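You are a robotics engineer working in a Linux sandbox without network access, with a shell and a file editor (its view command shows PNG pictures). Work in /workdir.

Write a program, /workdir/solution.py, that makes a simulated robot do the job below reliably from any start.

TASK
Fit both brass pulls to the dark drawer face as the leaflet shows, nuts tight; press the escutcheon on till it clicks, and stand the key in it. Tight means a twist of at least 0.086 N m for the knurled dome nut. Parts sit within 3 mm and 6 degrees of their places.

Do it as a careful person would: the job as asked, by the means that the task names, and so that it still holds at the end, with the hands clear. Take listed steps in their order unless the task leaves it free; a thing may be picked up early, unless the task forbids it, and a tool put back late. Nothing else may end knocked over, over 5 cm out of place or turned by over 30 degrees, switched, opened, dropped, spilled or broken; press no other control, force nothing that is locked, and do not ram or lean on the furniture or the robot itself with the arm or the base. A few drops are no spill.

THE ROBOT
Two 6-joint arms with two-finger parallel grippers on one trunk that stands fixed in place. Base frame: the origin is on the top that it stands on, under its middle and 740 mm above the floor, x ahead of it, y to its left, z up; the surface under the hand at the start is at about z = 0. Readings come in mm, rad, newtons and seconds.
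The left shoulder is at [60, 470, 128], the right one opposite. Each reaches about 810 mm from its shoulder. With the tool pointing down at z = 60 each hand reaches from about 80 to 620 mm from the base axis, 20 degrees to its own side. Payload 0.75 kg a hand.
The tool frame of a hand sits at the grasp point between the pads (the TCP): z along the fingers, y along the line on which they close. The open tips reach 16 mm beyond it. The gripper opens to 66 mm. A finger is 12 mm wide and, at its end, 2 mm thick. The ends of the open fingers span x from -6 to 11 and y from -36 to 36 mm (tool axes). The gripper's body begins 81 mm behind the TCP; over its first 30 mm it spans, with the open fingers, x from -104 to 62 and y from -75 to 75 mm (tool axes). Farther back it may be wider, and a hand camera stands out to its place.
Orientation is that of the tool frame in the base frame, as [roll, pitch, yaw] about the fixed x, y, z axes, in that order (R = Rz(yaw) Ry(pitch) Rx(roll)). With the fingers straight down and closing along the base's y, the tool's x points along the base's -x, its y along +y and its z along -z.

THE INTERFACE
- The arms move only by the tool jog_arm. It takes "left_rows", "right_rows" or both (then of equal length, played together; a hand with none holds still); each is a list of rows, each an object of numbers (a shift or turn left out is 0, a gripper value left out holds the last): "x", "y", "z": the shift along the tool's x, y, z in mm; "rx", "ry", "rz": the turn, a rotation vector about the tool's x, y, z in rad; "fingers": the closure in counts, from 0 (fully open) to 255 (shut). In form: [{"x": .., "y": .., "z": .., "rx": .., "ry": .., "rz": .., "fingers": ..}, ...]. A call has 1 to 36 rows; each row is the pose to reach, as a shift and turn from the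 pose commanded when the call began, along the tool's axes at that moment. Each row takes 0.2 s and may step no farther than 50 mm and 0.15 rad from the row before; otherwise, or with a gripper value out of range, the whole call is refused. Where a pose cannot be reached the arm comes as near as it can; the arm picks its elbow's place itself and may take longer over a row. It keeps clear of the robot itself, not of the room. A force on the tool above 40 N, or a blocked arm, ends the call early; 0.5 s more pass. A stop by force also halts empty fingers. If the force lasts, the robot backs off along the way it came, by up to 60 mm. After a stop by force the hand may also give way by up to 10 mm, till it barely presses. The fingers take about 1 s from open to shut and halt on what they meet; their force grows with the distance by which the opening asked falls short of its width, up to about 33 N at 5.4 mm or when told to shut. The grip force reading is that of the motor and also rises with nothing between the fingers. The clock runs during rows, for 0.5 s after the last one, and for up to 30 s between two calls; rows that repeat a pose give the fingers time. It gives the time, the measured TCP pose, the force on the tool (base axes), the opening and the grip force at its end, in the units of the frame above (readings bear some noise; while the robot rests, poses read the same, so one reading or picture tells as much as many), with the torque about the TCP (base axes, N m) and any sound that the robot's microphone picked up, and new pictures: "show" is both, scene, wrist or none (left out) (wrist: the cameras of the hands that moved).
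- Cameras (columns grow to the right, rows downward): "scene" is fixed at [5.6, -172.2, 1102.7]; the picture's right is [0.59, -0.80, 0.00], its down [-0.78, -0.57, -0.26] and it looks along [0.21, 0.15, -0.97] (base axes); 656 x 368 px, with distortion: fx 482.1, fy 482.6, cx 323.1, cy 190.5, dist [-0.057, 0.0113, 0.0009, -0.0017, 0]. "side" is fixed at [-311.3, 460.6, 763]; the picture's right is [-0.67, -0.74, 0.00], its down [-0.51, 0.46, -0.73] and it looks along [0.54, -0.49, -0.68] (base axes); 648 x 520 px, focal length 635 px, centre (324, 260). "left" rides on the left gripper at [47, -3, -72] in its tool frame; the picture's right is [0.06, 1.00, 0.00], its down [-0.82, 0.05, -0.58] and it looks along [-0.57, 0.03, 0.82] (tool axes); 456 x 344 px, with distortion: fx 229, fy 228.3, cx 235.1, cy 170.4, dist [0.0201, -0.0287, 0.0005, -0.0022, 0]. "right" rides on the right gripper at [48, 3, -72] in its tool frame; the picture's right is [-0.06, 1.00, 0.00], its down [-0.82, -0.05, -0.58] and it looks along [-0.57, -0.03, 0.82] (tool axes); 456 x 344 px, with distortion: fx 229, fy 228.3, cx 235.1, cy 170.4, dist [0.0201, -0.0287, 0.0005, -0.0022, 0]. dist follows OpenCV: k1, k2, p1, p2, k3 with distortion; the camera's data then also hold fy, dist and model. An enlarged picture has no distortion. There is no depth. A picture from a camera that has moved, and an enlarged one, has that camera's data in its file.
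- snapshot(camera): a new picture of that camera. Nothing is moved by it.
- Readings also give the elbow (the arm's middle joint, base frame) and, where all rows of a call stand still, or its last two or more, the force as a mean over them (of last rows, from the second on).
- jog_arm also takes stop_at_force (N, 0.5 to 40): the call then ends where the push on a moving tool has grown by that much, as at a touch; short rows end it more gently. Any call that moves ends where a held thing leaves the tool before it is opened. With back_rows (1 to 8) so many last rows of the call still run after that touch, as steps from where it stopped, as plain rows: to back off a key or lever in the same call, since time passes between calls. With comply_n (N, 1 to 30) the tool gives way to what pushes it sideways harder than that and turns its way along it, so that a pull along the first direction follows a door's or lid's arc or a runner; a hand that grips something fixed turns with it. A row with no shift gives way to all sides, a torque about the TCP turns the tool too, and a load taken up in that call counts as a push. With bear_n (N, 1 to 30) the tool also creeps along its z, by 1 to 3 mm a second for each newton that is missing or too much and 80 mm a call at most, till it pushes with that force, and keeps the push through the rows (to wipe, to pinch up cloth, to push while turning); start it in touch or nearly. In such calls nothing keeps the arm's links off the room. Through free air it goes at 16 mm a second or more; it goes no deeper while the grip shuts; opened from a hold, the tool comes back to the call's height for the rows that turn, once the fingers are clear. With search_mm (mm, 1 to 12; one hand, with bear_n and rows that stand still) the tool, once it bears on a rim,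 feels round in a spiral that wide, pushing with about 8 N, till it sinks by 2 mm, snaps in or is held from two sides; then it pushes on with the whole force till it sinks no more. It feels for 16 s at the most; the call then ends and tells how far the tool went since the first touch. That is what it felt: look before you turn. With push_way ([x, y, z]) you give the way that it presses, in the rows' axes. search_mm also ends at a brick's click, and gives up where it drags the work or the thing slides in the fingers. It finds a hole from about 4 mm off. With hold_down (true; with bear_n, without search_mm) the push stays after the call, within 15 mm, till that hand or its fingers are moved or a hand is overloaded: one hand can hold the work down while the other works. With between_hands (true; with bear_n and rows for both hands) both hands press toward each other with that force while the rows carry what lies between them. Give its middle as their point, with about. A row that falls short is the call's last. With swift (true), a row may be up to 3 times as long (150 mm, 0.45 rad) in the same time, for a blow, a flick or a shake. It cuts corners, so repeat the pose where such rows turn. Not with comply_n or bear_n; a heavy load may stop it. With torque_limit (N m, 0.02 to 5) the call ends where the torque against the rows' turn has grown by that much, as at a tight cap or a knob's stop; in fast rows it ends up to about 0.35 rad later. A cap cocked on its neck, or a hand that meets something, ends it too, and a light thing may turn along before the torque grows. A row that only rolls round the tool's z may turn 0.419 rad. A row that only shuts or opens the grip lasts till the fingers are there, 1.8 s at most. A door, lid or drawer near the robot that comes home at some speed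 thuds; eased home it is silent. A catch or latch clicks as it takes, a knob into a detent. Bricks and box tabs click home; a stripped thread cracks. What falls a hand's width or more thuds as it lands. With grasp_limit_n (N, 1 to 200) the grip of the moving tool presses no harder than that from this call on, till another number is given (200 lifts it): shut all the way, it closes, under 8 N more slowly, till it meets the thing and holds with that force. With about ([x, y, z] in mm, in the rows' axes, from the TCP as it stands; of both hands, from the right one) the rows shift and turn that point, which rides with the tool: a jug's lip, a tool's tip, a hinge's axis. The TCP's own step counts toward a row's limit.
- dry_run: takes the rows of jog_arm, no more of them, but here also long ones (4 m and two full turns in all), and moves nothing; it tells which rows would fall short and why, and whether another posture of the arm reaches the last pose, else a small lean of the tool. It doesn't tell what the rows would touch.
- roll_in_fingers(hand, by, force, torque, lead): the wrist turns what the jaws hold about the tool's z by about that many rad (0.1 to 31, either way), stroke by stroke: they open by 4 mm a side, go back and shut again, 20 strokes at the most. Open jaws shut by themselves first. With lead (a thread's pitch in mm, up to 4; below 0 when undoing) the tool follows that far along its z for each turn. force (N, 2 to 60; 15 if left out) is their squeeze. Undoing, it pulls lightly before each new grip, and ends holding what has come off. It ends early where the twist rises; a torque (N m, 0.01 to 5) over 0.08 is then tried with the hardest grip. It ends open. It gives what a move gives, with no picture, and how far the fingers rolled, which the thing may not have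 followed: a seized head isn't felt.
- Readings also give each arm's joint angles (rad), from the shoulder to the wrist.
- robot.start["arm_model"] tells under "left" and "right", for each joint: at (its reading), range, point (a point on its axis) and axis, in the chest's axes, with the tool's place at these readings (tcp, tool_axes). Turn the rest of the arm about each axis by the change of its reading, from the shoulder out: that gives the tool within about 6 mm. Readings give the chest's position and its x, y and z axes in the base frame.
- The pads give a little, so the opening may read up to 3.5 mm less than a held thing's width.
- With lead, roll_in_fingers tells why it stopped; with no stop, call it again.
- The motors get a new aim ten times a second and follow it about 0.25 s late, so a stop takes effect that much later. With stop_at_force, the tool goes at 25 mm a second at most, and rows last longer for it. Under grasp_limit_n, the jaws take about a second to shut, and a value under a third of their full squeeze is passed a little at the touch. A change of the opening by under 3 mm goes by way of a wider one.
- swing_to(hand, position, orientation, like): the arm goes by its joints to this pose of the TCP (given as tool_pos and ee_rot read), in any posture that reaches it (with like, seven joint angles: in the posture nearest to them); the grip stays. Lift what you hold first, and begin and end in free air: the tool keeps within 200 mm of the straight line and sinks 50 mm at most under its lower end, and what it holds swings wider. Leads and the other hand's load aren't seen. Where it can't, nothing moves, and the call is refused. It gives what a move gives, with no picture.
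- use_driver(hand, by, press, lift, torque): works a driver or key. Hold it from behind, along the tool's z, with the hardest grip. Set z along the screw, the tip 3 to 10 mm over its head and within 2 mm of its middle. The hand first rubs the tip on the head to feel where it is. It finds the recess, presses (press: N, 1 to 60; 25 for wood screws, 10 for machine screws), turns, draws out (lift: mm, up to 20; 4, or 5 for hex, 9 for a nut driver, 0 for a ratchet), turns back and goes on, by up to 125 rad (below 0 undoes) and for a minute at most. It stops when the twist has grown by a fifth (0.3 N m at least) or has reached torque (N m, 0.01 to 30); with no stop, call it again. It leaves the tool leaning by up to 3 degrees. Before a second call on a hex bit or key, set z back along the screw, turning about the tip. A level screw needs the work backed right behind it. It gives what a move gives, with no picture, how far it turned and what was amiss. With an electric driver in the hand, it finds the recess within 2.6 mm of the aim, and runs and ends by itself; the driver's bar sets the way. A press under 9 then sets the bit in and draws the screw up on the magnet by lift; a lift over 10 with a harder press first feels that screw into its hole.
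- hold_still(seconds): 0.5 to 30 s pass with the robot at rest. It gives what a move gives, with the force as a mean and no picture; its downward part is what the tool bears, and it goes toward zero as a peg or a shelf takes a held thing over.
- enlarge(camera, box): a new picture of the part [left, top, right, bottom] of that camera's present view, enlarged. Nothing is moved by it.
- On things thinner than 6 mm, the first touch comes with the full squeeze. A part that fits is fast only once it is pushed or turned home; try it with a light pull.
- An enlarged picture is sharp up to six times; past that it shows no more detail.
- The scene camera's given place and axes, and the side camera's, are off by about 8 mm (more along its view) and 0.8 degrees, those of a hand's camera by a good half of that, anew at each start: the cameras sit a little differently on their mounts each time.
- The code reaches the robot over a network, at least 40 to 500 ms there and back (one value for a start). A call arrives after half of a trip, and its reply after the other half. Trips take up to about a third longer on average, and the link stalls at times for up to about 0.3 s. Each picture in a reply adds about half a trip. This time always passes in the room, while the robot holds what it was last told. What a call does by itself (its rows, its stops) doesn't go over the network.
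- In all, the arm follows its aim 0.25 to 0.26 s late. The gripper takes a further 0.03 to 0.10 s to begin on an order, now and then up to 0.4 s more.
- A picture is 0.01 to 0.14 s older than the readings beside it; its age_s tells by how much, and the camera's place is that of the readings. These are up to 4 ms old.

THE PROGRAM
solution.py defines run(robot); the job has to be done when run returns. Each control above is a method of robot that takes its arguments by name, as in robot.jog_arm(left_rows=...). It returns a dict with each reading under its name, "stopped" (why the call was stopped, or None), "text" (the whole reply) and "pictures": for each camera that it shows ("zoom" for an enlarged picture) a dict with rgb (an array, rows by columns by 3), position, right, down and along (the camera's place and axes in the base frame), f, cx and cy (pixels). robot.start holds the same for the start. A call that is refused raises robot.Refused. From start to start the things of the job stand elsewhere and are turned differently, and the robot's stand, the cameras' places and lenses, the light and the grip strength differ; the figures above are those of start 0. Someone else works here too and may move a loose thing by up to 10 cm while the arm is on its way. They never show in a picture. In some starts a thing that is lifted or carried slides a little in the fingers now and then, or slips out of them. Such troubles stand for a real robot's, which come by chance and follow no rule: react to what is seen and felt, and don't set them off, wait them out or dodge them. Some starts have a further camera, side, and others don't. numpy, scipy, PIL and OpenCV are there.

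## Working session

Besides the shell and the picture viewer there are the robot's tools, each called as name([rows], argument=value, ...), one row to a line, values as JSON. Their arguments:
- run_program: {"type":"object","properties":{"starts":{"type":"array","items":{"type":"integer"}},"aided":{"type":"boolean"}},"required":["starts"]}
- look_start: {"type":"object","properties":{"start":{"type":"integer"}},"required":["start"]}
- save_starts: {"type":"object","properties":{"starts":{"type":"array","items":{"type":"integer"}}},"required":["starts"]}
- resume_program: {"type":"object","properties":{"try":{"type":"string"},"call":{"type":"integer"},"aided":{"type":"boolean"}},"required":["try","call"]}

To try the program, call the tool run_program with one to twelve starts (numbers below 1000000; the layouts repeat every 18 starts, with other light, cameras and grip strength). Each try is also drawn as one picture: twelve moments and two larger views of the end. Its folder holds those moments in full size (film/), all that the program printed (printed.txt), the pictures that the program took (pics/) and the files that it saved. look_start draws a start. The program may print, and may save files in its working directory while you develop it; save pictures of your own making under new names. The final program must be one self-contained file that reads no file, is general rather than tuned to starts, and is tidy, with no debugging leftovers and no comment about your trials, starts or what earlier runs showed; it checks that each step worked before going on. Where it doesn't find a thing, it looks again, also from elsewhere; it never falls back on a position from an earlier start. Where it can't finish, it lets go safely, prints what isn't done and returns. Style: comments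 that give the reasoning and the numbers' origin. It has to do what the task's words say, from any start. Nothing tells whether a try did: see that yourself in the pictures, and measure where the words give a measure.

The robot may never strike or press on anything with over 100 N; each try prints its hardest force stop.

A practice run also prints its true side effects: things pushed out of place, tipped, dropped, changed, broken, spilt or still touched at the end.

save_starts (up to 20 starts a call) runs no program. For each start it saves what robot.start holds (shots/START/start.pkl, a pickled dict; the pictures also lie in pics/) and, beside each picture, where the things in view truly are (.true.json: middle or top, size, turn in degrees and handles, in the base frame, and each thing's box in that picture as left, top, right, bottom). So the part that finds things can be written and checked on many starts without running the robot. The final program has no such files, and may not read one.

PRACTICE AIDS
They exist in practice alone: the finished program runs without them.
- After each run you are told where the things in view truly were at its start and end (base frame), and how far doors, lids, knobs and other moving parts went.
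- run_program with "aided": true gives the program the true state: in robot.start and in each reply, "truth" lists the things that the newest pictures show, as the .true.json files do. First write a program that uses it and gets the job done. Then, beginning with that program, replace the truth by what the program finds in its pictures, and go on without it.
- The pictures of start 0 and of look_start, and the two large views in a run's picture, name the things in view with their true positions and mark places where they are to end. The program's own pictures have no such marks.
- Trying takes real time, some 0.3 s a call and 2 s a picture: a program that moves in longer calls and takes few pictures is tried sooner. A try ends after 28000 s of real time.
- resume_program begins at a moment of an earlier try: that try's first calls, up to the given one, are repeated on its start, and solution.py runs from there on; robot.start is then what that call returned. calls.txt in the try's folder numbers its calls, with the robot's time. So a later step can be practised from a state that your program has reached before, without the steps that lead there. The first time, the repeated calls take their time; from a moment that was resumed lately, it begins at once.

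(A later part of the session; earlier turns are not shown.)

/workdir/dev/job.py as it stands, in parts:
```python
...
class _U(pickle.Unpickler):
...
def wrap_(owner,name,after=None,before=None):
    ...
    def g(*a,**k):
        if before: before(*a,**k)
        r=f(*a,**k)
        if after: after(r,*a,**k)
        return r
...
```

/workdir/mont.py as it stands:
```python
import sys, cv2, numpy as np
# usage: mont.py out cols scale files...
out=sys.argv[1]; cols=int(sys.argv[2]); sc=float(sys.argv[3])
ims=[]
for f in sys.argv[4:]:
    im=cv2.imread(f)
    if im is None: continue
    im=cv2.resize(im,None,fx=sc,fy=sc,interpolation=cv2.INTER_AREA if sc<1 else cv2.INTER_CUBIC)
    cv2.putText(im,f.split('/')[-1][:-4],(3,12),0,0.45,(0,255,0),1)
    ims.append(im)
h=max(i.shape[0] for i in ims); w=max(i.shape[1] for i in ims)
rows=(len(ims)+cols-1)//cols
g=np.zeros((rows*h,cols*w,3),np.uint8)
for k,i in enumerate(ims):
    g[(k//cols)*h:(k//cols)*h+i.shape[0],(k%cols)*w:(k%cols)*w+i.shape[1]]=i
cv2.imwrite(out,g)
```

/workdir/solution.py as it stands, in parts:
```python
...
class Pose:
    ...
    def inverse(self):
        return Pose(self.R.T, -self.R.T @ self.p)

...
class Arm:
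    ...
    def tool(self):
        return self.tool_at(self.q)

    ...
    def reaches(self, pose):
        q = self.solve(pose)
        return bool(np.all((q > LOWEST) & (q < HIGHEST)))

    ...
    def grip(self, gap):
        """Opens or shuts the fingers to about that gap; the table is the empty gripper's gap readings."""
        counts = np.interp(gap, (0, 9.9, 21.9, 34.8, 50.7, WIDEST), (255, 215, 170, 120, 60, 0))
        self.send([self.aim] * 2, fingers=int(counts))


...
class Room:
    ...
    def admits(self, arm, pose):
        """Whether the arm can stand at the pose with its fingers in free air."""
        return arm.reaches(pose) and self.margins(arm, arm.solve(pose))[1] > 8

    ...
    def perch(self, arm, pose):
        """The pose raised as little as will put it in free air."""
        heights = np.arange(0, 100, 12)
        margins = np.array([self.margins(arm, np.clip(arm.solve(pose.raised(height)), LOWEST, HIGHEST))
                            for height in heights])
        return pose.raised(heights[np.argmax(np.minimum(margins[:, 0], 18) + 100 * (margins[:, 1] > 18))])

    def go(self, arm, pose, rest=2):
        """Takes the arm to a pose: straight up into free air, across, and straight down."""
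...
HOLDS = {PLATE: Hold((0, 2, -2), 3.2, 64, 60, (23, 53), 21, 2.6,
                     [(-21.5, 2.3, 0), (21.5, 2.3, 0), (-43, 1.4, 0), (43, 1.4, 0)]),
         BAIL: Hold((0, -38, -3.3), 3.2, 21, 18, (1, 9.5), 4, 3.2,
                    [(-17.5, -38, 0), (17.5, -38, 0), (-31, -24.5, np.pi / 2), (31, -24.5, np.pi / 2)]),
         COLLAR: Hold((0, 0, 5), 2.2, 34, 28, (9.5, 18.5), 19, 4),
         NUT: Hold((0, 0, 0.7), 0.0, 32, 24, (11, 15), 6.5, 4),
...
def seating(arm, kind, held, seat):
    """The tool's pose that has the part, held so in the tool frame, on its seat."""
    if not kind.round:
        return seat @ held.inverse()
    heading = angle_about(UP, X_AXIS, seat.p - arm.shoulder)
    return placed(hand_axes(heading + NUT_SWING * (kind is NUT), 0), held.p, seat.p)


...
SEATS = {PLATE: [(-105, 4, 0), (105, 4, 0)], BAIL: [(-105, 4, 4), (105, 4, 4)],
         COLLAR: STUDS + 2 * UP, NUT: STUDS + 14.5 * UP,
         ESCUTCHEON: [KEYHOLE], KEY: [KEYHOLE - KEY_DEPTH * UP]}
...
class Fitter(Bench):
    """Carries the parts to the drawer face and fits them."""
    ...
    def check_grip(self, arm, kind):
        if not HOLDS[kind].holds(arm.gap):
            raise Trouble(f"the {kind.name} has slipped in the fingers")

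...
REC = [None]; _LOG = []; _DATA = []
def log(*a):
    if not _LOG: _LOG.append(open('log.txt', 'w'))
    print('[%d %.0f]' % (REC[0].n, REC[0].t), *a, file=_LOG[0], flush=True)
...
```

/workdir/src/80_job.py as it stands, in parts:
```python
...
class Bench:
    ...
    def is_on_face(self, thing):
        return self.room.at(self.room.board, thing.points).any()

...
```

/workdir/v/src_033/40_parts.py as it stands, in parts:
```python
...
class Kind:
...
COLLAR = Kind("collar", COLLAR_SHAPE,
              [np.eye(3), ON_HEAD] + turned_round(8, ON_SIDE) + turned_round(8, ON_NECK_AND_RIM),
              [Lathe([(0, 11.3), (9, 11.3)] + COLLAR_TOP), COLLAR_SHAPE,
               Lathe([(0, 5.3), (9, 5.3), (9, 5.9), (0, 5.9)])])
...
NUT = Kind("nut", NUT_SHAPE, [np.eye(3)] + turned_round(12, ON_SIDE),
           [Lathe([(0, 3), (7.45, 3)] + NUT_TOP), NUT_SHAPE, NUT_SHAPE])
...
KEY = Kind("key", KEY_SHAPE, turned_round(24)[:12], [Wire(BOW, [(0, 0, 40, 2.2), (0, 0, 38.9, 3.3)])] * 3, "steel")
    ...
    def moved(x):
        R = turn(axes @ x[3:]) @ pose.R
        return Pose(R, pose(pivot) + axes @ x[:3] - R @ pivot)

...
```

```bash
cd /workdir
cat > dev/drops.py <<'E'
def _tr(kind):
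    T=REC[0].last.get('truth') or []
    for t in (T.get('things',[]) if isinstance(T,dict) else T):
        if kind.name[-3:] in t['name'] and t['centre'][2]>25: log('   TRUTH',t['name'],t['centre'],t['yaw'],t['tilt'])
RNG=[None]; PLAN={}
_mh=Fitter.measure_held
def measure_held(self,arm,kind,held,seat):
    if RNG[0] is None:
        RNG[0]=r=np.random.default_rng(int(abs(self.face.p[0]*1e4))%100000)
        PLAN.update(plan_drops(r))
    r=RNG[0]; key=(kind.name,len(self.seats[kind]))
    if PLAN.pop(key,None) and not self.begun:
        for _ in range(30):
            x=r.uniform(-150,150) if r.random()<.5 else self.face.inverse()(seat.p)[0]+r.uniform(-40,40)
            at=self.face((x,r.uniform(-35,35),0))
            there=seating(arm,kind,held,seat); mid=(there@held)(kind.middle)
            pose=self.room.perch(arm,there.moved((at[0]-mid[0],at[1]-mid[1],r.uniform(35,70))))
            if self.room.admits(arm,pose) and arm.reaches(pose):
                self.room.go(arm,pose); log('DROP',kind.name,(arm.tool@held)(kind.middle).round())
                arm.grip(HOLDS[kind].release); arm.grip(0); self.check_grip(arm,kind); break
    return _mh(self,arm,kind,held,seat)
Fitter.measure_held=measure_held
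wrap_(Bench,'examine',lambda r,b,t:b.is_on_face(t) and [_tr(k) for k in b.seats if b.seats[k]][:0])
E
cat > dev/dropsA.py <<'E'
def plan_drops(r): return {('backplate',1):r.random()<.4,('backplate',2):r.random()<.2,('bail',2):r.random()<.5,('bail',1):True,('escutcheon',1):True}
for k in (COLLAR,NUT,KEY): SEATS.pop(k)
_pr=print
def print(*a,**k):
    if 'file' in k or 'Trying' not in str(a[0]): _pr(*a,**k)
E
sed -i 's/^wrap_(Bench,.examine.*/wrap_(Bench,"examine",lambda r,b,t:b.seats and b.is_on_face(t) and _tr(next((k for k in b.seats if b.seats[k]),KEY)))/' dev/drops.py
grep -n 'Kind("' src/40_parts.py | cut -c1-90; python dev/build.py dev/job.py dev/drops.py dev/dropsA.py && python -c "
import runpy; g=runpy.run_path('solution.py'); print([k.name for k in g['SEATS']])"
```

```text
76:PLATE = Kind("backplate", Sheet(mirrored([
85:ESCUTCHEON = Kind("escutcheon", Sheet(mirrored([
98:BAIL = Kind("bail", Wire(*([(side * x, y, 0, r) for x, y, r in HALF_BAIL] for side in (
104:COLLAR = Kind("collar", COLLAR_SHAPE,
110:NUT = Kind("nut", NUT_SHAPE, [np.eye(3)] + turned_round(12, ON_SIDE),
119:KEY = Kind("key", KEY_SHAPE, turned_round(24)[:12], [Wire(BOW, [(0, 0, 40, 2.2), (0, 0
120:WHOLE_KEY = Kind("key", KEY_SHAPE, [], metal="dim")     # as it shows against a plain 
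2815 lines
['backplate', 'bail', 'escutcheon']
```

run_program(starts=[1,2,4,6,7,9,10,11,14,17], aided=true)

```text
start 1: the program ran to its end; ended at 1002 s after 641 calls; force stops 0; side effects: none; picture: runs/037_start1/film.png
truly, at the start (base frame, mm): brass backplate middle [277.0, 423.0, 22.0], turned -89.0 degrees; brass bail middle [369.0, 302.0, 11.0], turned 160.0 degrees; brass backplate middle [371.0, 423.0, 22.0], turned -94.0 degrees; brass bail middle [183.0, 288.0, 3.0], turned -179.0 degrees; brass pivot collar middle [408.0, 133.0, 6.0], turned 157.0 degrees; brass pivot collar middle [138.0, 42.0, 6.0], turned 154.0 degrees; brass pivot collar middle [72.0, -275.0, 6.0], turned -138.0 degrees; brass pivot collar middle [434.0, -300.0, 6.0], turned -156.0 degrees; steel drawer key middle [363.0, -256.0, 41.0], turned -90.0 degrees; knurled dome nut middle [207.0, 132.0, 7.0], turned -111.0 degrees; knurled dome nut middle [336.0, -221.0, 16.0], turned 121.0 degrees; knurled dome nut middle [242.0, 160.0, 7.0], turned 17.0 degrees; knurled dome nut middle [277.0, -242.0, 16.0], turned 47.0 degrees; brass escutcheon middle [356.0, -161.0, 20.0], turned -96.0 degrees; brasses leaflet middle [569.0, 110.0, 133.0], turned -93.0 degrees
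truly, at the end (base frame, mm): brass backplate middle [321.0, -6.0, 39.0], turned -90.0 degrees; brass bail middle [300.0, 204.0, 40.0], turned -90.0 degrees; brass backplate middle [321.0, 205.0, 39.0], turned -90.0 degrees; brass bail middle [308.0, 36.0, 40.0], turned -97.0 degrees; brass pivot collar middle [408.0, 133.0, 6.0], turned 157.0 degrees; brass pivot collar middle [138.0, 42.0, 6.0], turned 154.0 degrees; brass pivot collar middle [72.0, -275.0, 6.0], turned -138.0 degrees; brass pivot collar middle [434.0, -300.0, 6.0], turned -156.0 degrees; steel drawer key middle [363.0, -256.0, 41.0], turned -90.0 degrees; knurled dome nut middle [207.0, 132.0, 7.0], turned -111.0 degrees; knurled dome nut middle [336.0, -221.0, 16.0], turned 121.0 degrees; knurled dome nut middle [242.0, 160.0, 7.0], turned 17.0 degrees; knurled dome nut middle [277.0, -242.0, 16.0], turned 47.0 degrees; brass escutcheon middle [356.0, -161.0, 20.0], turned -96.0 degrees; work gloves middle [598.0, 549.0, 13.0], turned -70.0 degrees; magnifying glass middle [630.0, -360.0, 9.0], turned -115.0 degrees
Giving up, as no bail is to be found.
Not done: bail, 1 of 2.
Not done: escutcheon, 1 of 1.
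Not done: the escutcheon has not clicked.

start 2: the program ran to its end; ended at 1186 s after 579 calls; force stops 0; side effects: none; picture: runs/037_start2/film.png
truly, at the start (base frame, mm): brass backplate middle [233.0, 416.0, 22.0], turned -80.0 degrees; brass bail middle [125.0, 94.0, 3.0], turned 9.0 degrees; brass backplate middle [307.0, 435.0, 22.0], turned -90.0 degrees; brass bail middle [347.0, 310.0, 12.0], turned 52.0 degrees; brass pivot collar middle [419.0, -211.0, 6.0], turned 101.0 degrees; brass pivot collar middle [335.0, -129.0, 6.0], turned 9.0 degrees; brass pivot collar middle [75.0, -294.0, 6.0], turned -102.0 degrees; brass pivot collar middle [130.0, -46.0, 6.0], turned -76.0 degrees; steel drawer key middle [313.0, -306.0, 41.0], turned -90.0 degrees; knurled dome nut middle [126.0, -175.0, 7.0], turned 151.0 degrees; knurled dome nut middle [248.0, -196.0, 16.0], turned -83.0 degrees; knurled dome nut middle [335.0, -389.0, 7.0], turned -23.0 degrees; knurled dome nut middle [193.0, 45.0, 7.0], turned 168.0 degrees; brass escutcheon middle [311.0, -214.0, 20.0], turned -87.0 degrees; brasses leaflet middle [473.0, 32.0, 133.0], turned -86.0 degrees; work gloves middle [548.0, 499.0, 13.0], turned -70.0 degrees
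truly, at the end (base frame, mm): brass backplate middle [271.0, -55.0, 39.0], turned -91.0 degrees; brass bail middle [250.0, 154.0, 40.0], turned -90.0 degrees; brass backplate middle [271.0, 156.0, 39.0], turned -90.0 degrees; brass bail middle [286.0, -63.0, 42.0], turned -121.0 degrees; brass pivot collar middle [419.0, -211.0, 6.0], turned 101.0 degrees; brass pivot collar middle [335.0, -129.0, 6.0], turned 9.0 degrees; brass pivot collar middle [75.0, -294.0, 6.0], turned -102.0 degrees; brass pivot collar middle [130.0, -46.0, 6.0], turned -76.0 degrees; steel drawer key middle [313.0, -306.0, 41.0], turned -90.0 degrees; knurled dome nut middle [126.0, -175.0, 7.0], turned 151.0 degrees; knurled dome nut middle [248.0, -196.0, 16.0], turned -83.0 degrees; knurled dome nut middle [335.0, -389.0, 7.0], turned -23.0 degrees; knurled dome nut middle [193.0, 45.0, 7.0], turned 168.0 degrees; brass escutcheon middle [311.0, -214.0, 20.0], turned -87.0 degrees; work gloves middle [548.0, 499.0, 13.0], turned -70.0 degrees; magnifying glass middle [580.0, -410.0, 9.0], turned -115.0 degrees
Giving up, as no bail is to be found.
Not done: bail, 1 of 2.
Not done: escutcheon, 1 of 1.
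Not done: the escutcheon has not clicked.

start 4: the program ran to its end; ended at 897 s after 527 calls; force stops 0; side effects: none; picture: runs/037_start4/film.png
truly, at the start (base frame, mm): brass backplate middle [272.0, 385.0, 22.0], turned -90.0 degrees; brass bail middle [353.0, 222.0, 18.0], turned 126.0 degrees; brass backplate middle [347.0, 365.0, 22.0], turned -83.0 degrees; brass bail middle [176.0, 335.0, 3.0], turned -17.0 degrees; brass pivot collar middle [141.0, -58.0, 6.0], turned 47.0 degrees; brass pivot collar middle [178.0, -342.0, 6.0], turned 42.0 degrees; brass pivot collar middle [91.0, -92.0, 6.0], turned -157.0 degrees; brass pivot collar middle [184.0, -260.0, 6.0], turned 39.0 degrees; steel drawer key middle [363.0, -356.0, 41.0], turned -90.0 degrees; knurled dome nut middle [384.0, 77.0, 7.0], turned 140.0 degrees; knurled dome nut middle [475.0, -216.0, 7.0], turned 20.0 degrees; knurled dome nut middle [294.0, -351.0, 16.0], turned -23.0 degrees; knurled dome nut middle [110.0, -271.0, 7.0], turned -1.0 degrees; brass escutcheon middle [311.0, -265.0, 10.0], turned -94.0 degrees; work gloves middle [598.0, 449.0, 13.0], turned -70.0 degrees; brasses leaflet middle [535.0, 40.0, 133.0], turned -97.0 degrees
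truly, at the end (base frame, mm): brass backplate middle [321.0, 105.0, 39.0], turned -90.0 degrees; brass bail middle [299.0, 103.0, 40.0], turned -90.0 degrees; brass backplate middle [320.0, -106.0, 39.0], turned -90.0 degrees; brass bail middle [170.0, 404.0, 3.0], turned -21.0 degrees; brass pivot collar middle [141.0, -58.0, 6.0], turned 47.0 degrees; brass pivot collar middle [178.0, -342.0, 6.0], turned 42.0 degrees; brass pivot collar middle [91.0, -92.0, 6.0], turned -157.0 degrees; brass pivot collar middle [184.0, -260.0, 6.0], turned 39.0 degrees; steel drawer key middle [363.0, -356.0, 41.0], turned -90.0 degrees; knurled dome nut middle [384.0, 77.0, 7.0], turned 140.0 degrees; knurled dome nut middle [475.0, -216.0, 7.0], turned 20.0 degrees; knurled dome nut middle [294.0, -351.0, 16.0], turned -23.0 degrees; knurled dome nut middle [110.0, -271.0, 7.0], turned -1.0 degrees; brass escutcheon middle [311.0, -265.0, 10.0], turned -94.0 degrees; work gloves middle [598.0, 449.0, 13.0], turned -70.0 degrees; magnifying glass middle [630.0, -460.0, 9.0], turned -115.0 degrees
Giving up, as no bail is to be found.
Not done: bail, 1 of 2.
Not done: escutcheon, 1 of 1.
Not done: the escutcheon has not clicked.

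start 6: the program ran to its end; ended at 981 s after 587 calls; force stops 0; side effects: none; picture: runs/037_start6/film.png
truly, at the start (base frame, mm): brass backplate middle [275.0, 436.0, 22.0], turned -95.0 degrees; brass bail middle [361.0, 308.0, 22.0], turned 23.0 degrees; brass backplate middle [357.0, 435.0, 22.0], turned -90.0 degrees; brass bail middle [188.0, 298.0, 3.0], turned -104.0 degrees; brass pivot collar middle [163.0, -267.0, 6.0], turned 21.0 degrees; brass pivot collar middle [479.0, -243.0, 6.0], turned -33.0 degrees; brass pivot collar middle [208.0, -98.0, 6.0], turned -67.0 degrees; brass pivot collar middle [435.0, -323.0, 6.0], turned 17.0 degrees; steel drawer key middle [363.0, -306.0, 41.0], turned -90.0 degrees; knurled dome nut middle [258.0, -216.0, 16.0], turned -56.0 degrees; knurled dome nut middle [122.0, -146.0, 7.0], turned -180.0 degrees; knurled dome nut middle [195.0, -210.0, 7.0], turned -2.0 degrees; knurled dome nut middle [208.0, -171.0, 7.0], turned -100.0 degrees; brass escutcheon middle [309.0, -231.0, 10.0], turned -71.0 degrees; brasses leaflet middle [504.0, 27.0, 133.0], turned -91.0 degrees
truly, at the end (base frame, mm): brass backplate middle [321.0, -54.0, 39.0], turned -90.0 degrees; brass bail middle [300.0, 153.0, 40.0], turned -91.0 degrees; brass backplate middle [321.0, 155.0, 39.0], turned -90.0 degrees; brass bail middle [389.0, 186.0, 18.0], turned -90.0 degrees; brass pivot collar middle [163.0, -267.0, 6.0], turned 21.0 degrees; brass pivot collar middle [479.0, -243.0, 6.0], turned -33.0 degrees; brass pivot collar middle [208.0, -98.0, 6.0], turned -67.0 degrees; brass pivot collar middle [435.0, -323.0, 6.0], turned 17.0 degrees; steel drawer key middle [363.0, -306.0, 41.0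], turned -90.0 degrees; knurled dome nut middle [258.0, -216.0, 16.0], turned -56.0 degrees; knurled dome nut middle [122.0, -146.0, 7.0], turned -180.0 degrees; knurled dome nut middle [195.0, -210.0, 7.0], turned -2.0 degrees; knurled dome nut middle [208.0, -171.0, 7.0], turned -100.0 degrees; brass escutcheon middle [309.0, -231.0, 10.0], turned -71.0 degrees; work gloves middle [598.0, 499.0, 13.0], turned -70.0 degrees; magnifying glass middle [630.0, -410.0, 9.0], turned -115.0 degrees
Giving up, as no bail is to be found.
Not done: bail, 1 of 2.
Not done: escutcheon, 1 of 1.
Not done: the escutcheon has not clicked.

start 7: the program ran to its end; ended at 958 s after 588 calls; force stops 0; side effects: none; picture: runs/037_start7/film.png
truly, at the start (base frame, mm): brass backplate middle [272.0, 285.0, 22.0], turned -90.0 degrees; brass bail middle [168.0, 32.0, 3.0], turned 64.0 degrees; brass backplate middle [369.0, 271.0, 21.0], turned -85.0 degrees; brass bail middle [190.0, 286.0, 7.0], turned -6.0 degrees; brass pivot collar middle [391.0, -99.0, 6.0], turned 159.0 degrees; brass pivot collar middle [213.0, -170.0, 6.0], turned -93.0 degrees; brass pivot collar middle [294.0, -368.0, 15.0], turned -99.0 degrees; brass pivot collar middle [315.0, -428.0, 15.0], turned 178.0 degrees; steel drawer key middle [363.0, -456.0, 41.0], turned -90.0 degrees; knurled dome nut middle [37.0, -330.0, 7.0], turned 2.0 degrees; knurled dome nut middle [195.0, -277.0, 7.0], turned -77.0 degrees; knurled dome nut middle [541.0, -407.0, 7.0], turned 40.0 degrees; knurled dome nut middle [475.0, -457.0, 7.0], turned 104.0 degrees; brass escutcheon middle [362.0, -350.0, 20.0], turned -95.0 degrees; brasses leaflet middle [563.0, -97.0, 133.0], turned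 -83.0 degrees
truly, at the end (base frame, mm): brass backplate middle [322.0, 6.0, 39.0], turned -90.0 degrees; brass bail middle [299.0, -206.0, 40.0], turned -90.0 degrees; brass backplate middle [321.0, -206.0, 39.0], turned -90.0 degrees; brass bail middle [300.0, 4.0, 40.0], turned -90.0 degrees; brass pivot collar middle [391.0, -99.0, 6.0], turned 159.0 degrees; brass pivot collar middle [213.0, -170.0, 6.0], turned -93.0 degrees; brass pivot collar middle [294.0, -368.0, 15.0], turned -99.0 degrees; brass pivot collar middle [315.0, -428.0, 15.0], turned 178.0 degrees; steel drawer key middle [363.0, -456.0, 41.0], turned -90.0 degrees; knurled dome nut middle [37.0, -330.0, 7.0], turned 2.0 degrees; knurled dome nut middle [195.0, -277.0, 7.0], turned -77.0 degrees; knurled dome nut middle [541.0, -407.0, 7.0], turned 40.0 degrees; knurled dome nut middle [475.0, -457.0, 7.0], turned 104.0 degrees; brass escutcheon middle [328.0, -100.0, 37.0], turned -90.0 degrees; work gloves middle [598.0, 349.0, 13.0], turned -70.0 degrees; magnifying glass middle [630.0, -560.0, 9.0], turned -115.0 degrees

start 9: the program ran to its end; ended at 971 s after 566 calls; force stops 0; side effects: none; picture: runs/037_start9/film.png
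truly, at the start (base frame, mm): brass backplate middle [222.0, 435.0, 22.0], turned -90.0 degrees; brass bail middle [200.0, 268.0, 15.0], turned 131.0 degrees; brass backplate middle [303.0, 421.0, 22.0], turned -103.0 degrees; brass bail middle [107.0, 293.0, 3.0], turned 91.0 degrees; brass pivot collar middle [184.0, 129.0, 6.0], turned -64.0 degrees; brass pivot collar middle [378.0, -330.0, 6.0], turned 20.0 degrees; brass pivot collar middle [31.0, -273.0, 6.0], turned 101.0 degrees; brass pivot collar middle [239.0, -426.0, 6.0], turned 161.0 degrees; steel drawer key middle [313.0, -306.0, 41.0], turned -90.0 degrees; knurled dome nut middle [134.0, -174.0, 7.0], turned -84.0 degrees; knurled dome nut middle [60.0, -122.0, 7.0], turned -20.0 degrees; knurled dome nut middle [347.0, -12.0, 7.0], turned -53.0 degrees; knurled dome nut middle [176.0, -158.0, 16.0], turned -179.0 degrees; brass escutcheon middle [243.0, -249.0, 10.0], turned -92.0 degrees; brasses leaflet middle [494.0, 44.0, 133.0], turned -85.0 degrees; work gloves middle [548.0, 499.0, 13.0], turned -70.0 degrees
truly, at the end (base frame, mm): brass backplate middle [271.0, -56.0, 39.0], turned -90.0 degrees; brass bail middle [249.0, -55.0, 40.0], turned -90.0 degrees; brass backplate middle [271.0, 155.0, 39.0], turned -91.0 degrees; brass bail middle [250.0, 153.0, 40.0], turned -91.0 degrees; brass pivot collar middle [184.0, 129.0, 6.0], turned -64.0 degrees; brass pivot collar middle [378.0, -330.0, 6.0], turned 20.0 degrees; brass pivot collar middle [31.0, -273.0, 6.0], turned 101.0 degrees; brass pivot collar middle [239.0, -426.0, 6.0], turned 161.0 degrees; steel drawer key middle [313.0, -306.0, 41.0], turned -90.0 degrees; knurled dome nut middle [134.0, -174.0, 7.0], turned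 -84.0 degrees; knurled dome nut middle [60.0, -122.0, 7.0], turned -20.0 degrees; knurled dome nut middle [347.0, -12.0, 7.0], turned -53.0 degrees; knurled dome nut middle [176.0, -158.0, 16.0], turned -179.0 degrees; brass escutcheon middle [279.0, 50.0, 37.0], turned -90.0 degrees; work gloves middle [548.0, 499.0, 13.0], turned -70.0 degrees; magnifying glass middle [580.0, -410.0, 9.0], turned -115.0 degrees

start 10: the program ran to its end; ended at 834 s after 518 calls; force stops 0; side effects: none; picture: runs/037_start10/film.png
truly, at the start (base frame, mm): brass backplate middle [269.0, 370.0, 22.0], turned -91.0 degrees; brass bail middle [179.0, 64.0, 3.0], turned 169.0 degrees; brass backplate middle [354.0, 371.0, 22.0], turned -83.0 degrees; brass bail middle [182.0, 300.0, 3.0], turned 129.0 degrees; brass pivot collar middle [401.0, -268.0, 15.0], turned -77.0 degrees; brass pivot collar middle [232.0, -3.0, 6.0], turned 178.0 degrees; brass pivot collar middle [431.0, -185.0, 6.0], turned -69.0 degrees; brass pivot collar middle [72.0, -205.0, 6.0], turned 0.0 degrees; steel drawer key middle [363.0, -356.0, 41.0], turned -90.0 degrees; knurled dome nut middle [124.0, -292.0, 7.0], turned 80.0 degrees; knurled dome nut middle [132.0, -19.0, 7.0], turned -41.0 degrees; knurled dome nut middle [381.0, -32.0, 7.0], turned 122.0 degrees; knurled dome nut middle [354.0, -463.0, 7.0], turned 69.0 degrees; brass escutcheon middle [296.0, -280.0, 10.0], turned -125.0 degrees; brasses leaflet middle [579.0, 60.0, 133.0], turned -91.0 degrees
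truly, at the end (base frame, mm): brass backplate middle [320.0, -105.0, 39.0], turned -90.0 degrees; brass bail middle [299.0, -106.0, 40.0], turned -90.0 degrees; brass backplate middle [322.0, 104.0, 39.0], turned -90.0 degrees; brass bail middle [300.0, 103.0, 40.0], turned -89.0 degrees; brass pivot collar middle [401.0, -268.0, 15.0], turned -77.0 degrees; brass pivot collar middle [232.0, -3.0, 6.0], turned 178.0 degrees; brass pivot collar middle [431.0, -185.0, 6.0], turned -69.0 degrees; brass pivot collar middle [72.0, -205.0, 6.0], turned 0.0 degrees; steel drawer key middle [363.0, -356.0, 41.0], turned -90.0 degrees; knurled dome nut middle [124.0, -292.0, 7.0], turned 80.0 degrees; knurled dome nut middle [132.0, -19.0, 7.0], turned -41.0 degrees; knurled dome nut middle [381.0, -32.0, 7.0], turned 122.0 degrees; knurled dome nut middle [354.0, -463.0, 7.0], turned 69.0 degrees; brass escutcheon middle [328.0, 0.0, 37.0], turned -90.0 degrees; work gloves middle [598.0, 449.0, 13.0], turned -70.0 degrees; magnifying glass middle [630.0, -460.0, 9.0], turned -115.0 degrees

start 11: the program ran to its end; ended at 896 s after 589 calls; force stops 0; side effects: none; picture: runs/037_start11/film.png
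truly, at the start (base frame, mm): brass backplate middle [275.0, 420.0, 22.0], turned -94.0 degrees; brass bail middle [193.0, 65.0, 3.0], turned -32.0 degrees; brass backplate middle [366.0, 417.0, 22.0], turned -82.0 degrees; brass bail middle [343.0, 247.0, 9.0], turned 7.0 degrees; brass pivot collar middle [235.0, -3.0, 6.0], turned 73.0 degrees; brass pivot collar middle [407.0, -441.0, 6.0], turned 157.0 degrees; brass pivot collar middle [96.0, -16.0, 6.0], turned -86.0 degrees; brass pivot collar middle [322.0, -416.0, 6.0], turned -13.0 degrees; steel drawer key middle [363.0, -306.0, 41.0], turned -90.0 degrees; knurled dome nut middle [414.0, -10.0, 7.0], turned -97.0 degrees; knurled dome nut middle [476.0, -322.0, 7.0], turned -10.0 degrees; knurled dome nut middle [120.0, -355.0, 7.0], turned -77.0 degrees; knurled dome nut middle [193.0, -101.0, 7.0], turned 101.0 degrees; brass escutcheon middle [283.0, -220.0, 10.0], turned -56.0 degrees; brasses leaflet middle [581.0, 56.0, 133.0], turned -84.0 degrees
truly, at the end (base frame, mm): brass backplate middle [321.0, 156.0, 39.0], turned -90.0 degrees; brass bail middle [299.0, -56.0, 40.0], turned -90.0 degrees; brass backplate middle [320.0, -56.0, 39.0], turned -90.0 degrees; brass bail middle [300.0, 154.0, 40.0], turned -90.0 degrees; brass pivot collar middle [235.0, -3.0, 6.0], turned 73.0 degrees; brass pivot collar middle [407.0, -441.0, 6.0], turned 157.0 degrees; brass pivot collar middle [96.0, -16.0, 6.0], turned -86.0 degrees; brass pivot collar middle [322.0, -416.0, 6.0], turned -13.0 degrees; steel drawer key middle [363.0, -306.0, 41.0], turned -90.0 degrees; knurled dome nut middle [414.0, -10.0, 7.0], turned -97.0 degrees; knurled dome nut middle [476.0, -322.0, 7.0], turned -10.0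 degrees; knurled dome nut middle [120.0, -355.0, 7.0], turned -77.0 degrees; knurled dome nut middle [193.0, -101.0, 7.0], turned 101.0 degrees; brass escutcheon middle [329.0, 50.0, 37.0], turned -90.0 degrees; work gloves middle [598.0, 499.0, 13.0], turned -70.0 degrees; magnifying glass middle [630.0, -410.0, 9.0], turned -115.0 degrees

start 14: the program ran to its end; ended at 935 s after 703 calls; force stops 0; side effects: none; picture: runs/037_start14/film.png
truly, at the start (base frame, mm): brass backplate middle [272.0, 385.0, 22.0], turned -90.0 degrees; brass bail middle [369.0, 232.0, 12.0], turned 60.0 degrees; brass backplate middle [357.0, 385.0, 22.0], turned -90.0 degrees; brass bail middle [186.0, 353.0, 6.0], turned -151.0 degrees; brass pivot collar middle [459.0, -231.0, 6.0], turned 178.0 degrees; brass pivot collar middle [383.0, -15.0, 6.0], turned -35.0 degrees; brass pivot collar middle [386.0, -61.0, 6.0], turned 109.0 degrees; brass pivot collar middle [246.0, -425.0, 6.0], turned 42.0 degrees; steel drawer key middle [363.0, -356.0, 41.0], turned -90.0 degrees; knurled dome nut middle [184.0, -289.0, 7.0], turned 94.0 degrees; knurled dome nut middle [171.0, -107.0, 7.0], turned -28.0 degrees; knurled dome nut middle [460.0, -420.0, 7.0], turned 86.0 degrees; knurled dome nut middle [313.0, -322.0, 16.0], turned 55.0 degrees; brass escutcheon middle [302.0, -267.0, 10.0], turned -95.0 degrees; brasses leaflet middle [562.0, 27.0, 133.0], turned -93.0 degrees
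truly, at the end (base frame, mm): brass backplate middle [320.0, -106.0, 39.0], turned -90.0 degrees; brass bail middle [300.0, 104.0, 40.0], turned -90.0 degrees; brass backplate middle [322.0, 105.0, 39.0], turned -90.0 degrees; brass bail middle [299.0, -106.0, 40.0], turned -90.0 degrees; brass pivot collar middle [459.0, -231.0, 6.0], turned 178.0 degrees; brass pivot collar middle [383.0, -15.0, 6.0], turned -35.0 degrees; brass pivot collar middle [386.0, -61.0, 6.0], turned 109.0 degrees; brass pivot collar middle [246.0, -425.0, 6.0], turned 42.0 degrees; steel drawer key middle [363.0, -356.0, 41.0], turned -90.0 degrees; knurled dome nut middle [184.0, -289.0, 7.0], turned 94.0 degrees; knurled dome nut middle [171.0, -107.0, 7.0], turned -28.0 degrees; knurled dome nut middle [460.0, -420.0, 7.0], turned 86.0 degrees; knurled dome nut middle [313.0, -322.0, 16.0], turned 55.0 degrees; brass escutcheon middle [328.0, 0.0, 37.0], turned -90.0 degrees; work gloves middle [598.0, 449.0, 13.0], turned -70.0 degrees; magnifying glass middle [630.0, -460.0, 9.0], turned -115.0 degrees

start 17: the program ran to its end; ended at 1062 s after 697 calls; force stops 0; side effects: none; picture: runs/037_start17/film.png
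truly, at the start (base frame, mm): brass backplate middle [222.0, 335.0, 22.0], turned -90.0 degrees; brass bail middle [317.0, 170.0, 17.0], turned -62.0 degrees; brass backplate middle [321.0, 324.0, 21.0], turned -80.0 degrees; brass bail middle [138.0, 53.0, 3.0], turned -44.0 degrees; brass pivot collar middle [257.0, -332.0, 15.0], turned 179.0 degrees; brass pivot collar middle [206.0, -309.0, 15.0], turned -16.0 degrees; brass pivot collar middle [389.0, -316.0, 6.0], turned -136.0 degrees; brass pivot collar middle [361.0, -156.0, 6.0], turned -169.0 degrees; steel drawer key middle [313.0, -406.0, 41.0], turned -90.0 degrees; knurled dome nut middle [365.0, -230.0, 7.0], turned 83.0 degrees; knurled dome nut middle [210.0, -356.0, 16.0], turned -33.0 degrees; knurled dome nut middle [138.0, -90.0, 7.0], turned 163.0 degrees; knurled dome nut middle [132.0, -193.0, 7.0], turned 146.0 degrees; brass escutcheon middle [312.0, -318.0, 20.0], turned -78.0 degrees; brasses leaflet middle [510.0, -20.0, 133.0], turned -92.0 degrees; magnifying glass middle [580.0, -510.0, 9.0], turned -115.0 degrees
truly, at the end (base frame, mm): brass backplate middle [270.0, 55.0, 39.0], turned -90.0 degrees; brass bail middle [272.0, 80.0, 41.0], turned -51.0 degrees; brass backplate middle [271.0, -154.0, 39.0], turned -90.0 degrees; brass bail middle [250.0, 53.0, 44.0], turned -90.0 degrees; brass pivot collar middle [257.0, -332.0, 15.0], turned 179.0 degrees; brass pivot collar middle [206.0, -309.0, 15.0], turned -16.0 degrees; brass pivot collar middle [389.0, -316.0, 6.0], turned -136.0 degrees; brass pivot collar middle [361.0, -156.0, 6.0], turned -169.0 degrees; steel drawer key middle [313.0, -406.0, 41.0], turned -90.0 degrees; knurled dome nut middle [365.0, -230.0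, 7.0], turned 83.0 degrees; knurled dome nut middle [210.0, -356.0, 16.0], turned -33.0 degrees; knurled dome nut middle [138.0, -90.0, 7.0], turned 163.0 degrees; knurled dome nut middle [132.0, -193.0, 7.0], turned 146.0 degrees; brass escutcheon middle [312.0, -318.0, 20.0], turned -78.0 degrees; work gloves middle [548.0, 399.0, 13.0], turned -70.0 degrees; magnifying glass middle [580.0, -510.0, 9.0], turned -115.0 degrees
Giving up, as no bail is to be found.
Not done: bail, 1 of 2.
Not done: escutcheon, 1 of 1.
Not done: the escutcheon has not clicked.
```

```bash
cd /workdir && cp v/solution_033.py solution.py; for s in 1 2 4 6 17; do echo "== $s"; grep -h -E 'DROP|DONE|TROUBLE' runs/037_start$s/log.txt | cut -c1-110 | tail -7; done
```

```text
== 1
[215 326] TROUBLE the fingers shut to 0.0 mm, which is not a backplate
[234 356] TROUBLE the right arm stopped: stopped in row 4 (right hand): the held thing left the tool; the comm
[306 459] DONE backplate t=459
[334 510] DONE bail t=510
[356 548] DROP bail [289.  45.  85.]
[358 551] TROUBLE the bail has slipped in the fingers
[638 992] TROUBLE no bail is to be found
== 2
[135 266] DONE backplate t=266
[167 327] DONE backplate t=327
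[184 371] DROP bail [275. -44. 106.]
[186 374] TROUBLE the bail has slipped in the fingers
[287 574] TROUBLE the bail lies beside its seat
[310 615] DONE bail t=615
[576 1176] TROUBLE no bail is to be found
== 4
[135 221] DONE backplate t=221
[178 300] DONE backplate t=300
[198 331] TROUBLE the fingers shut to 0.0 mm, which is not a bail
[251 421] DONE bail t=421
[524 888] TROUBLE no bail is to be found
== 6
[134 216] DONE backplate t=216
[185 303] DONE backplate t=303
[216 361] DONE bail t=361
[237 398] DROP bail [341. 191.  98.]
[239 401] TROUBLE the bail has slipped in the fingers
[584 972] TROUBLE no bail is to be found
== 17
[137 206] DONE backplate t=206
[190 298] DONE backplate t=298
[235 372] DROP bail [284.  90. 103.]
[237 374] TROUBLE the bail has slipped in the fingers
[378 589] DONE bail t=589
[694 1054] TROUBLE no bail is to be found
```

```bash
cd /workdir && ls runs/037_start1/film; python mont.py v/o.png 3 0.75 $(for s in 1 2 4 6 17; do ls runs/037_start$s/film/* | tail -1; done)
```

```text
00_0s.png
01_39s.png
02_80s.png
03_111s.png
04_167s.png
05_235s.png
06_326s.png
07_458s.png
08_631s.png
09_741s.png
10_869s.png
11_1002s.png
```

```bash
cd /workdir && L(){ awk -F'[][ ]' -v a=$2 -v b=$3 '$2>=a && $2<=b' runs/037_start$1/log.txt | grep -E 'stock|sighted|identify|TRUTH|TROUBLE|REST|PICK' | grep -v -E "key" | sed 's/\[.bac., .bai., .esc.\]/FLAT/' | cut -c1-${4:-130}; }; echo == 4; L 4 251 400 250 | head -24; echo == 1; L 1 358 460 200| head -16;  echo == 2; L 2 186 290 200 | head -24
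```

```text
== 4
[254 431]  sighted [ 306. -341.   10.] 15 -> 307,-339/16
[257 434]  identify ['col', 'nut'] [ 308. -339.   10.] -> 0.95 nut [ 307.3 -340.4    7.4] y0 t0
[259 438]  sighted [ 189. -334.   10.] 20 -> 190,-334/20
[262 442]  identify ['col', 'nut'] [ 191. -334.   10.] -> 0.98 collar [ 190.4 -333.6   -1.3] y0 t0
[264 445]  sighted [ 119. -266.   10.] 14 -> 119,-266/15
[267 448]  identify ['col', 'nut'] [ 120. -266.   10.] -> 0.96 nut [ 119.4 -264.7   -1.5] y0 t0
[269 452]  sighted [ 194. -252.   10.] 19 -> 193,-251/19
[272 455]  identify ['col', 'nut'] [ 193. -251.   10.] -> 0.99 collar [ 193.9 -251.3   -1.2] y0 t0
[275 464]  sighted [ 483. -200.   10.] 16 -> 483,-199/14
[278 467]  identify ['col', 'nut'] [ 484. -199.   10.] -> 0.86 nut [ 484.5 -199.9   -0.3] y-0 t0
[281 479]  sighted [381.  92.  10.] 18 -> 383,91/16
[284 482]  identify ['col', 'nut'] [383.  91.  10.] -> 0.87 nut [383.7  90.1  -1. ] y-0 t0
[287 495]  sighted [ 94. -87.  10.] 22 -> 94,-86/20
[290 498]  identify ['col', 'nut'] [ 95. -87.  10.] -> 0.99 collar [ 94.5 -86.5   0.8] y-0 t0
[292 503]  sighted [145. -52.  10.] 20 -> 145,-51/19
[295 506]  identify ['col', 'nut'] [145. -51.  10.] -> 0.92 collar [144.8 -51.3   0.5] y0 t0
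[334 572]  sighted [515. 531.  55.] 11 -> 507,522/60 523,537/66 542,543/66 590,536/15 566,539/41
[339 580]  sighted [515. 531.  55.] 11 -> 560,559/66 579,565/68 540,553/66 527,544/61 598,591/23 508,538/56
[344 588]  sighted [515. 531.  55.] 11 -> 477,525/58 493,533/60 506,541/64 518,564/8
[350 596]  sighted [ 373. -344.   55.] 10 -> 376,-342/25
[353 599] stock b118,-265/14 b193,-251/19 b305,-340/14 b144,-52/19 b383,91/16 b95,-88/19 b188,-333/19 b161,413/73 b320,-254/51 b482,-199/16 b363,89/9 s375,-344/25
[356 606]  sighted [363.  89.  42.] 9 ->
[356 606]    TRUTH brass bail [299.0, 103.0, 40.0] -90.0 0
[358 610]  sighted [162. 413.  10.] 73 -> 161,411/70
== 1
[358 551] TROUBLE the bail has slipped in the fingers
[399 611]  sighted [ 373. -253.   55.] 15 -> 369,-250/23 349,-140/12
[402 613] stock b360,-156/54 b78,-275/18 b410,138/18 b340,-217/15 b141,44/19 b242,164/14 b208,133/14 b284,-239/15 b440,-295/19 b312,40/69 s368,-252/25
[405 622]  sighted [312.  41.  42.] 69 ->
[405 622]    TRUTH brass bail [300.0, 204.0, 40.0] -90.0 0
[405 622]    TRUTH brass bail [308.0, 36.0, 40.0] -97.0 3
[408 631]  sighted [ 360. -157.   10.] 55 -> 363,-153/56
[411 633]  identify FLAT [ 364. -154.   10.] -> 0.91 escutcheon [ 359.5 -156.2   19.2] y-95 t1
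[413 638]  sighted [ 440. -295.   10.] 20 -> 440,-295/19
[416 641]  identify ['col', 'nut'] [ 440. -295.   10.] -> 0.99 collar [ 440.9 -295.2   -1.2] y0 t1
[418 646]  sighted [  79. -275.   10.] 18 -> 78,-274/19
[421 649]  identify ['col', 'nut'] [  78. -274.   10.] -> 0.98 collar [  78.5 -274.2    0.6] y0 t0
[423 655]  sighted [ 284. -240.   10.] 15 -> 284,-239/16
[426 657]  identify ['col', 'nut'] [ 284. -240.   10.] -> 0.97 nut [ 283.4 -238.9    7.6] y0 t0
[428 662]  sighted [ 341. -217.   10.] 15 -> 343,-215/16
[431 665]  identify ['col', 'nut'] [ 343. -216.   10.] -> 0.98 nut [ 341.7 -216.2    7.6] y-0 t0
== 2
[186 374] TROUBLE the bail has slipped in the fingers
[227 454]  sighted [ 247. -194.   55.] 65 ->
[229 457]  sighted [ 315. -302.   55.] 19 -> 316,-303/25
[232 460] stock b338,-386/16 b192,47/14 b77,-293/19 b335,-124/21 b249,-193/14 b421,-206/19 b130,-44/19 b127,-174/15 b122,102/69 b313,-205/55 b289,-89/12 b305,-41/31 s315,-303/25
[234 466]  sighted [290. -89.  42.] 13 -> 289,-89/11
[237 470]  identify ['col', 'nut'] [290. -89.  42.] -> 0.98 nut [280.3 -93.7  42.8] y126 t90
[237 470]    TRUTH brass bail [286.0, -63.0, 42.0] -121.0 4
[239 474]  sighted [305. -42.  42.] 31 -> 304,-39/33
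[242 477]  identify ['col', 'nut', 'esc'] [304. -40.  42.] -> 0.34 nut [307.7 -40.1  39.6] y44 t90
[244 487]  sighted [305. -42.  42.] 31 -> 305,-41/32
[247 490]  identify ['col', 'nut', 'esc'] [305. -41.  42.] -> 0.34 nut [311.9 -45.1  33. ] y0 t0
[249 499]  sighted [305. -42.  42.] 31 -> 304,-41/32
[252 503]  identify ['col', 'nut', 'esc'] [305. -42.  42.] -> 0.44 nut [309.8 -49.9  42.2] y158 t90
[252 503]    TRUTH brass bail [286.0, -63.0, 42.0] -121.0 4
[254 508]  sighted [ 313. -206.   10.] 56 -> 316,-209/55
[257 512]  identify FLAT [ 317. -210.   10.] -> 0.92 escutcheon [ 311.6 -210.3   19.1] y-87 t1
[260 522]  sighted [123. 103.  10.] 69 -> 122,101/70
[263 526]  identify FLAT [123. 102.  10.] -> 0.96 bail [120.7 115.4   2.1] y10 t3
[263 526]  PICK bail left [120.7 115.4   2.1] y10 t3 tool t3 q5 -1.6
[287 574] TROUBLE the bail lies beside its seat
[289 577]  PICK bail left [268.6 156.1  40. ] y-90 t0 tool t0 q5 0.5
```

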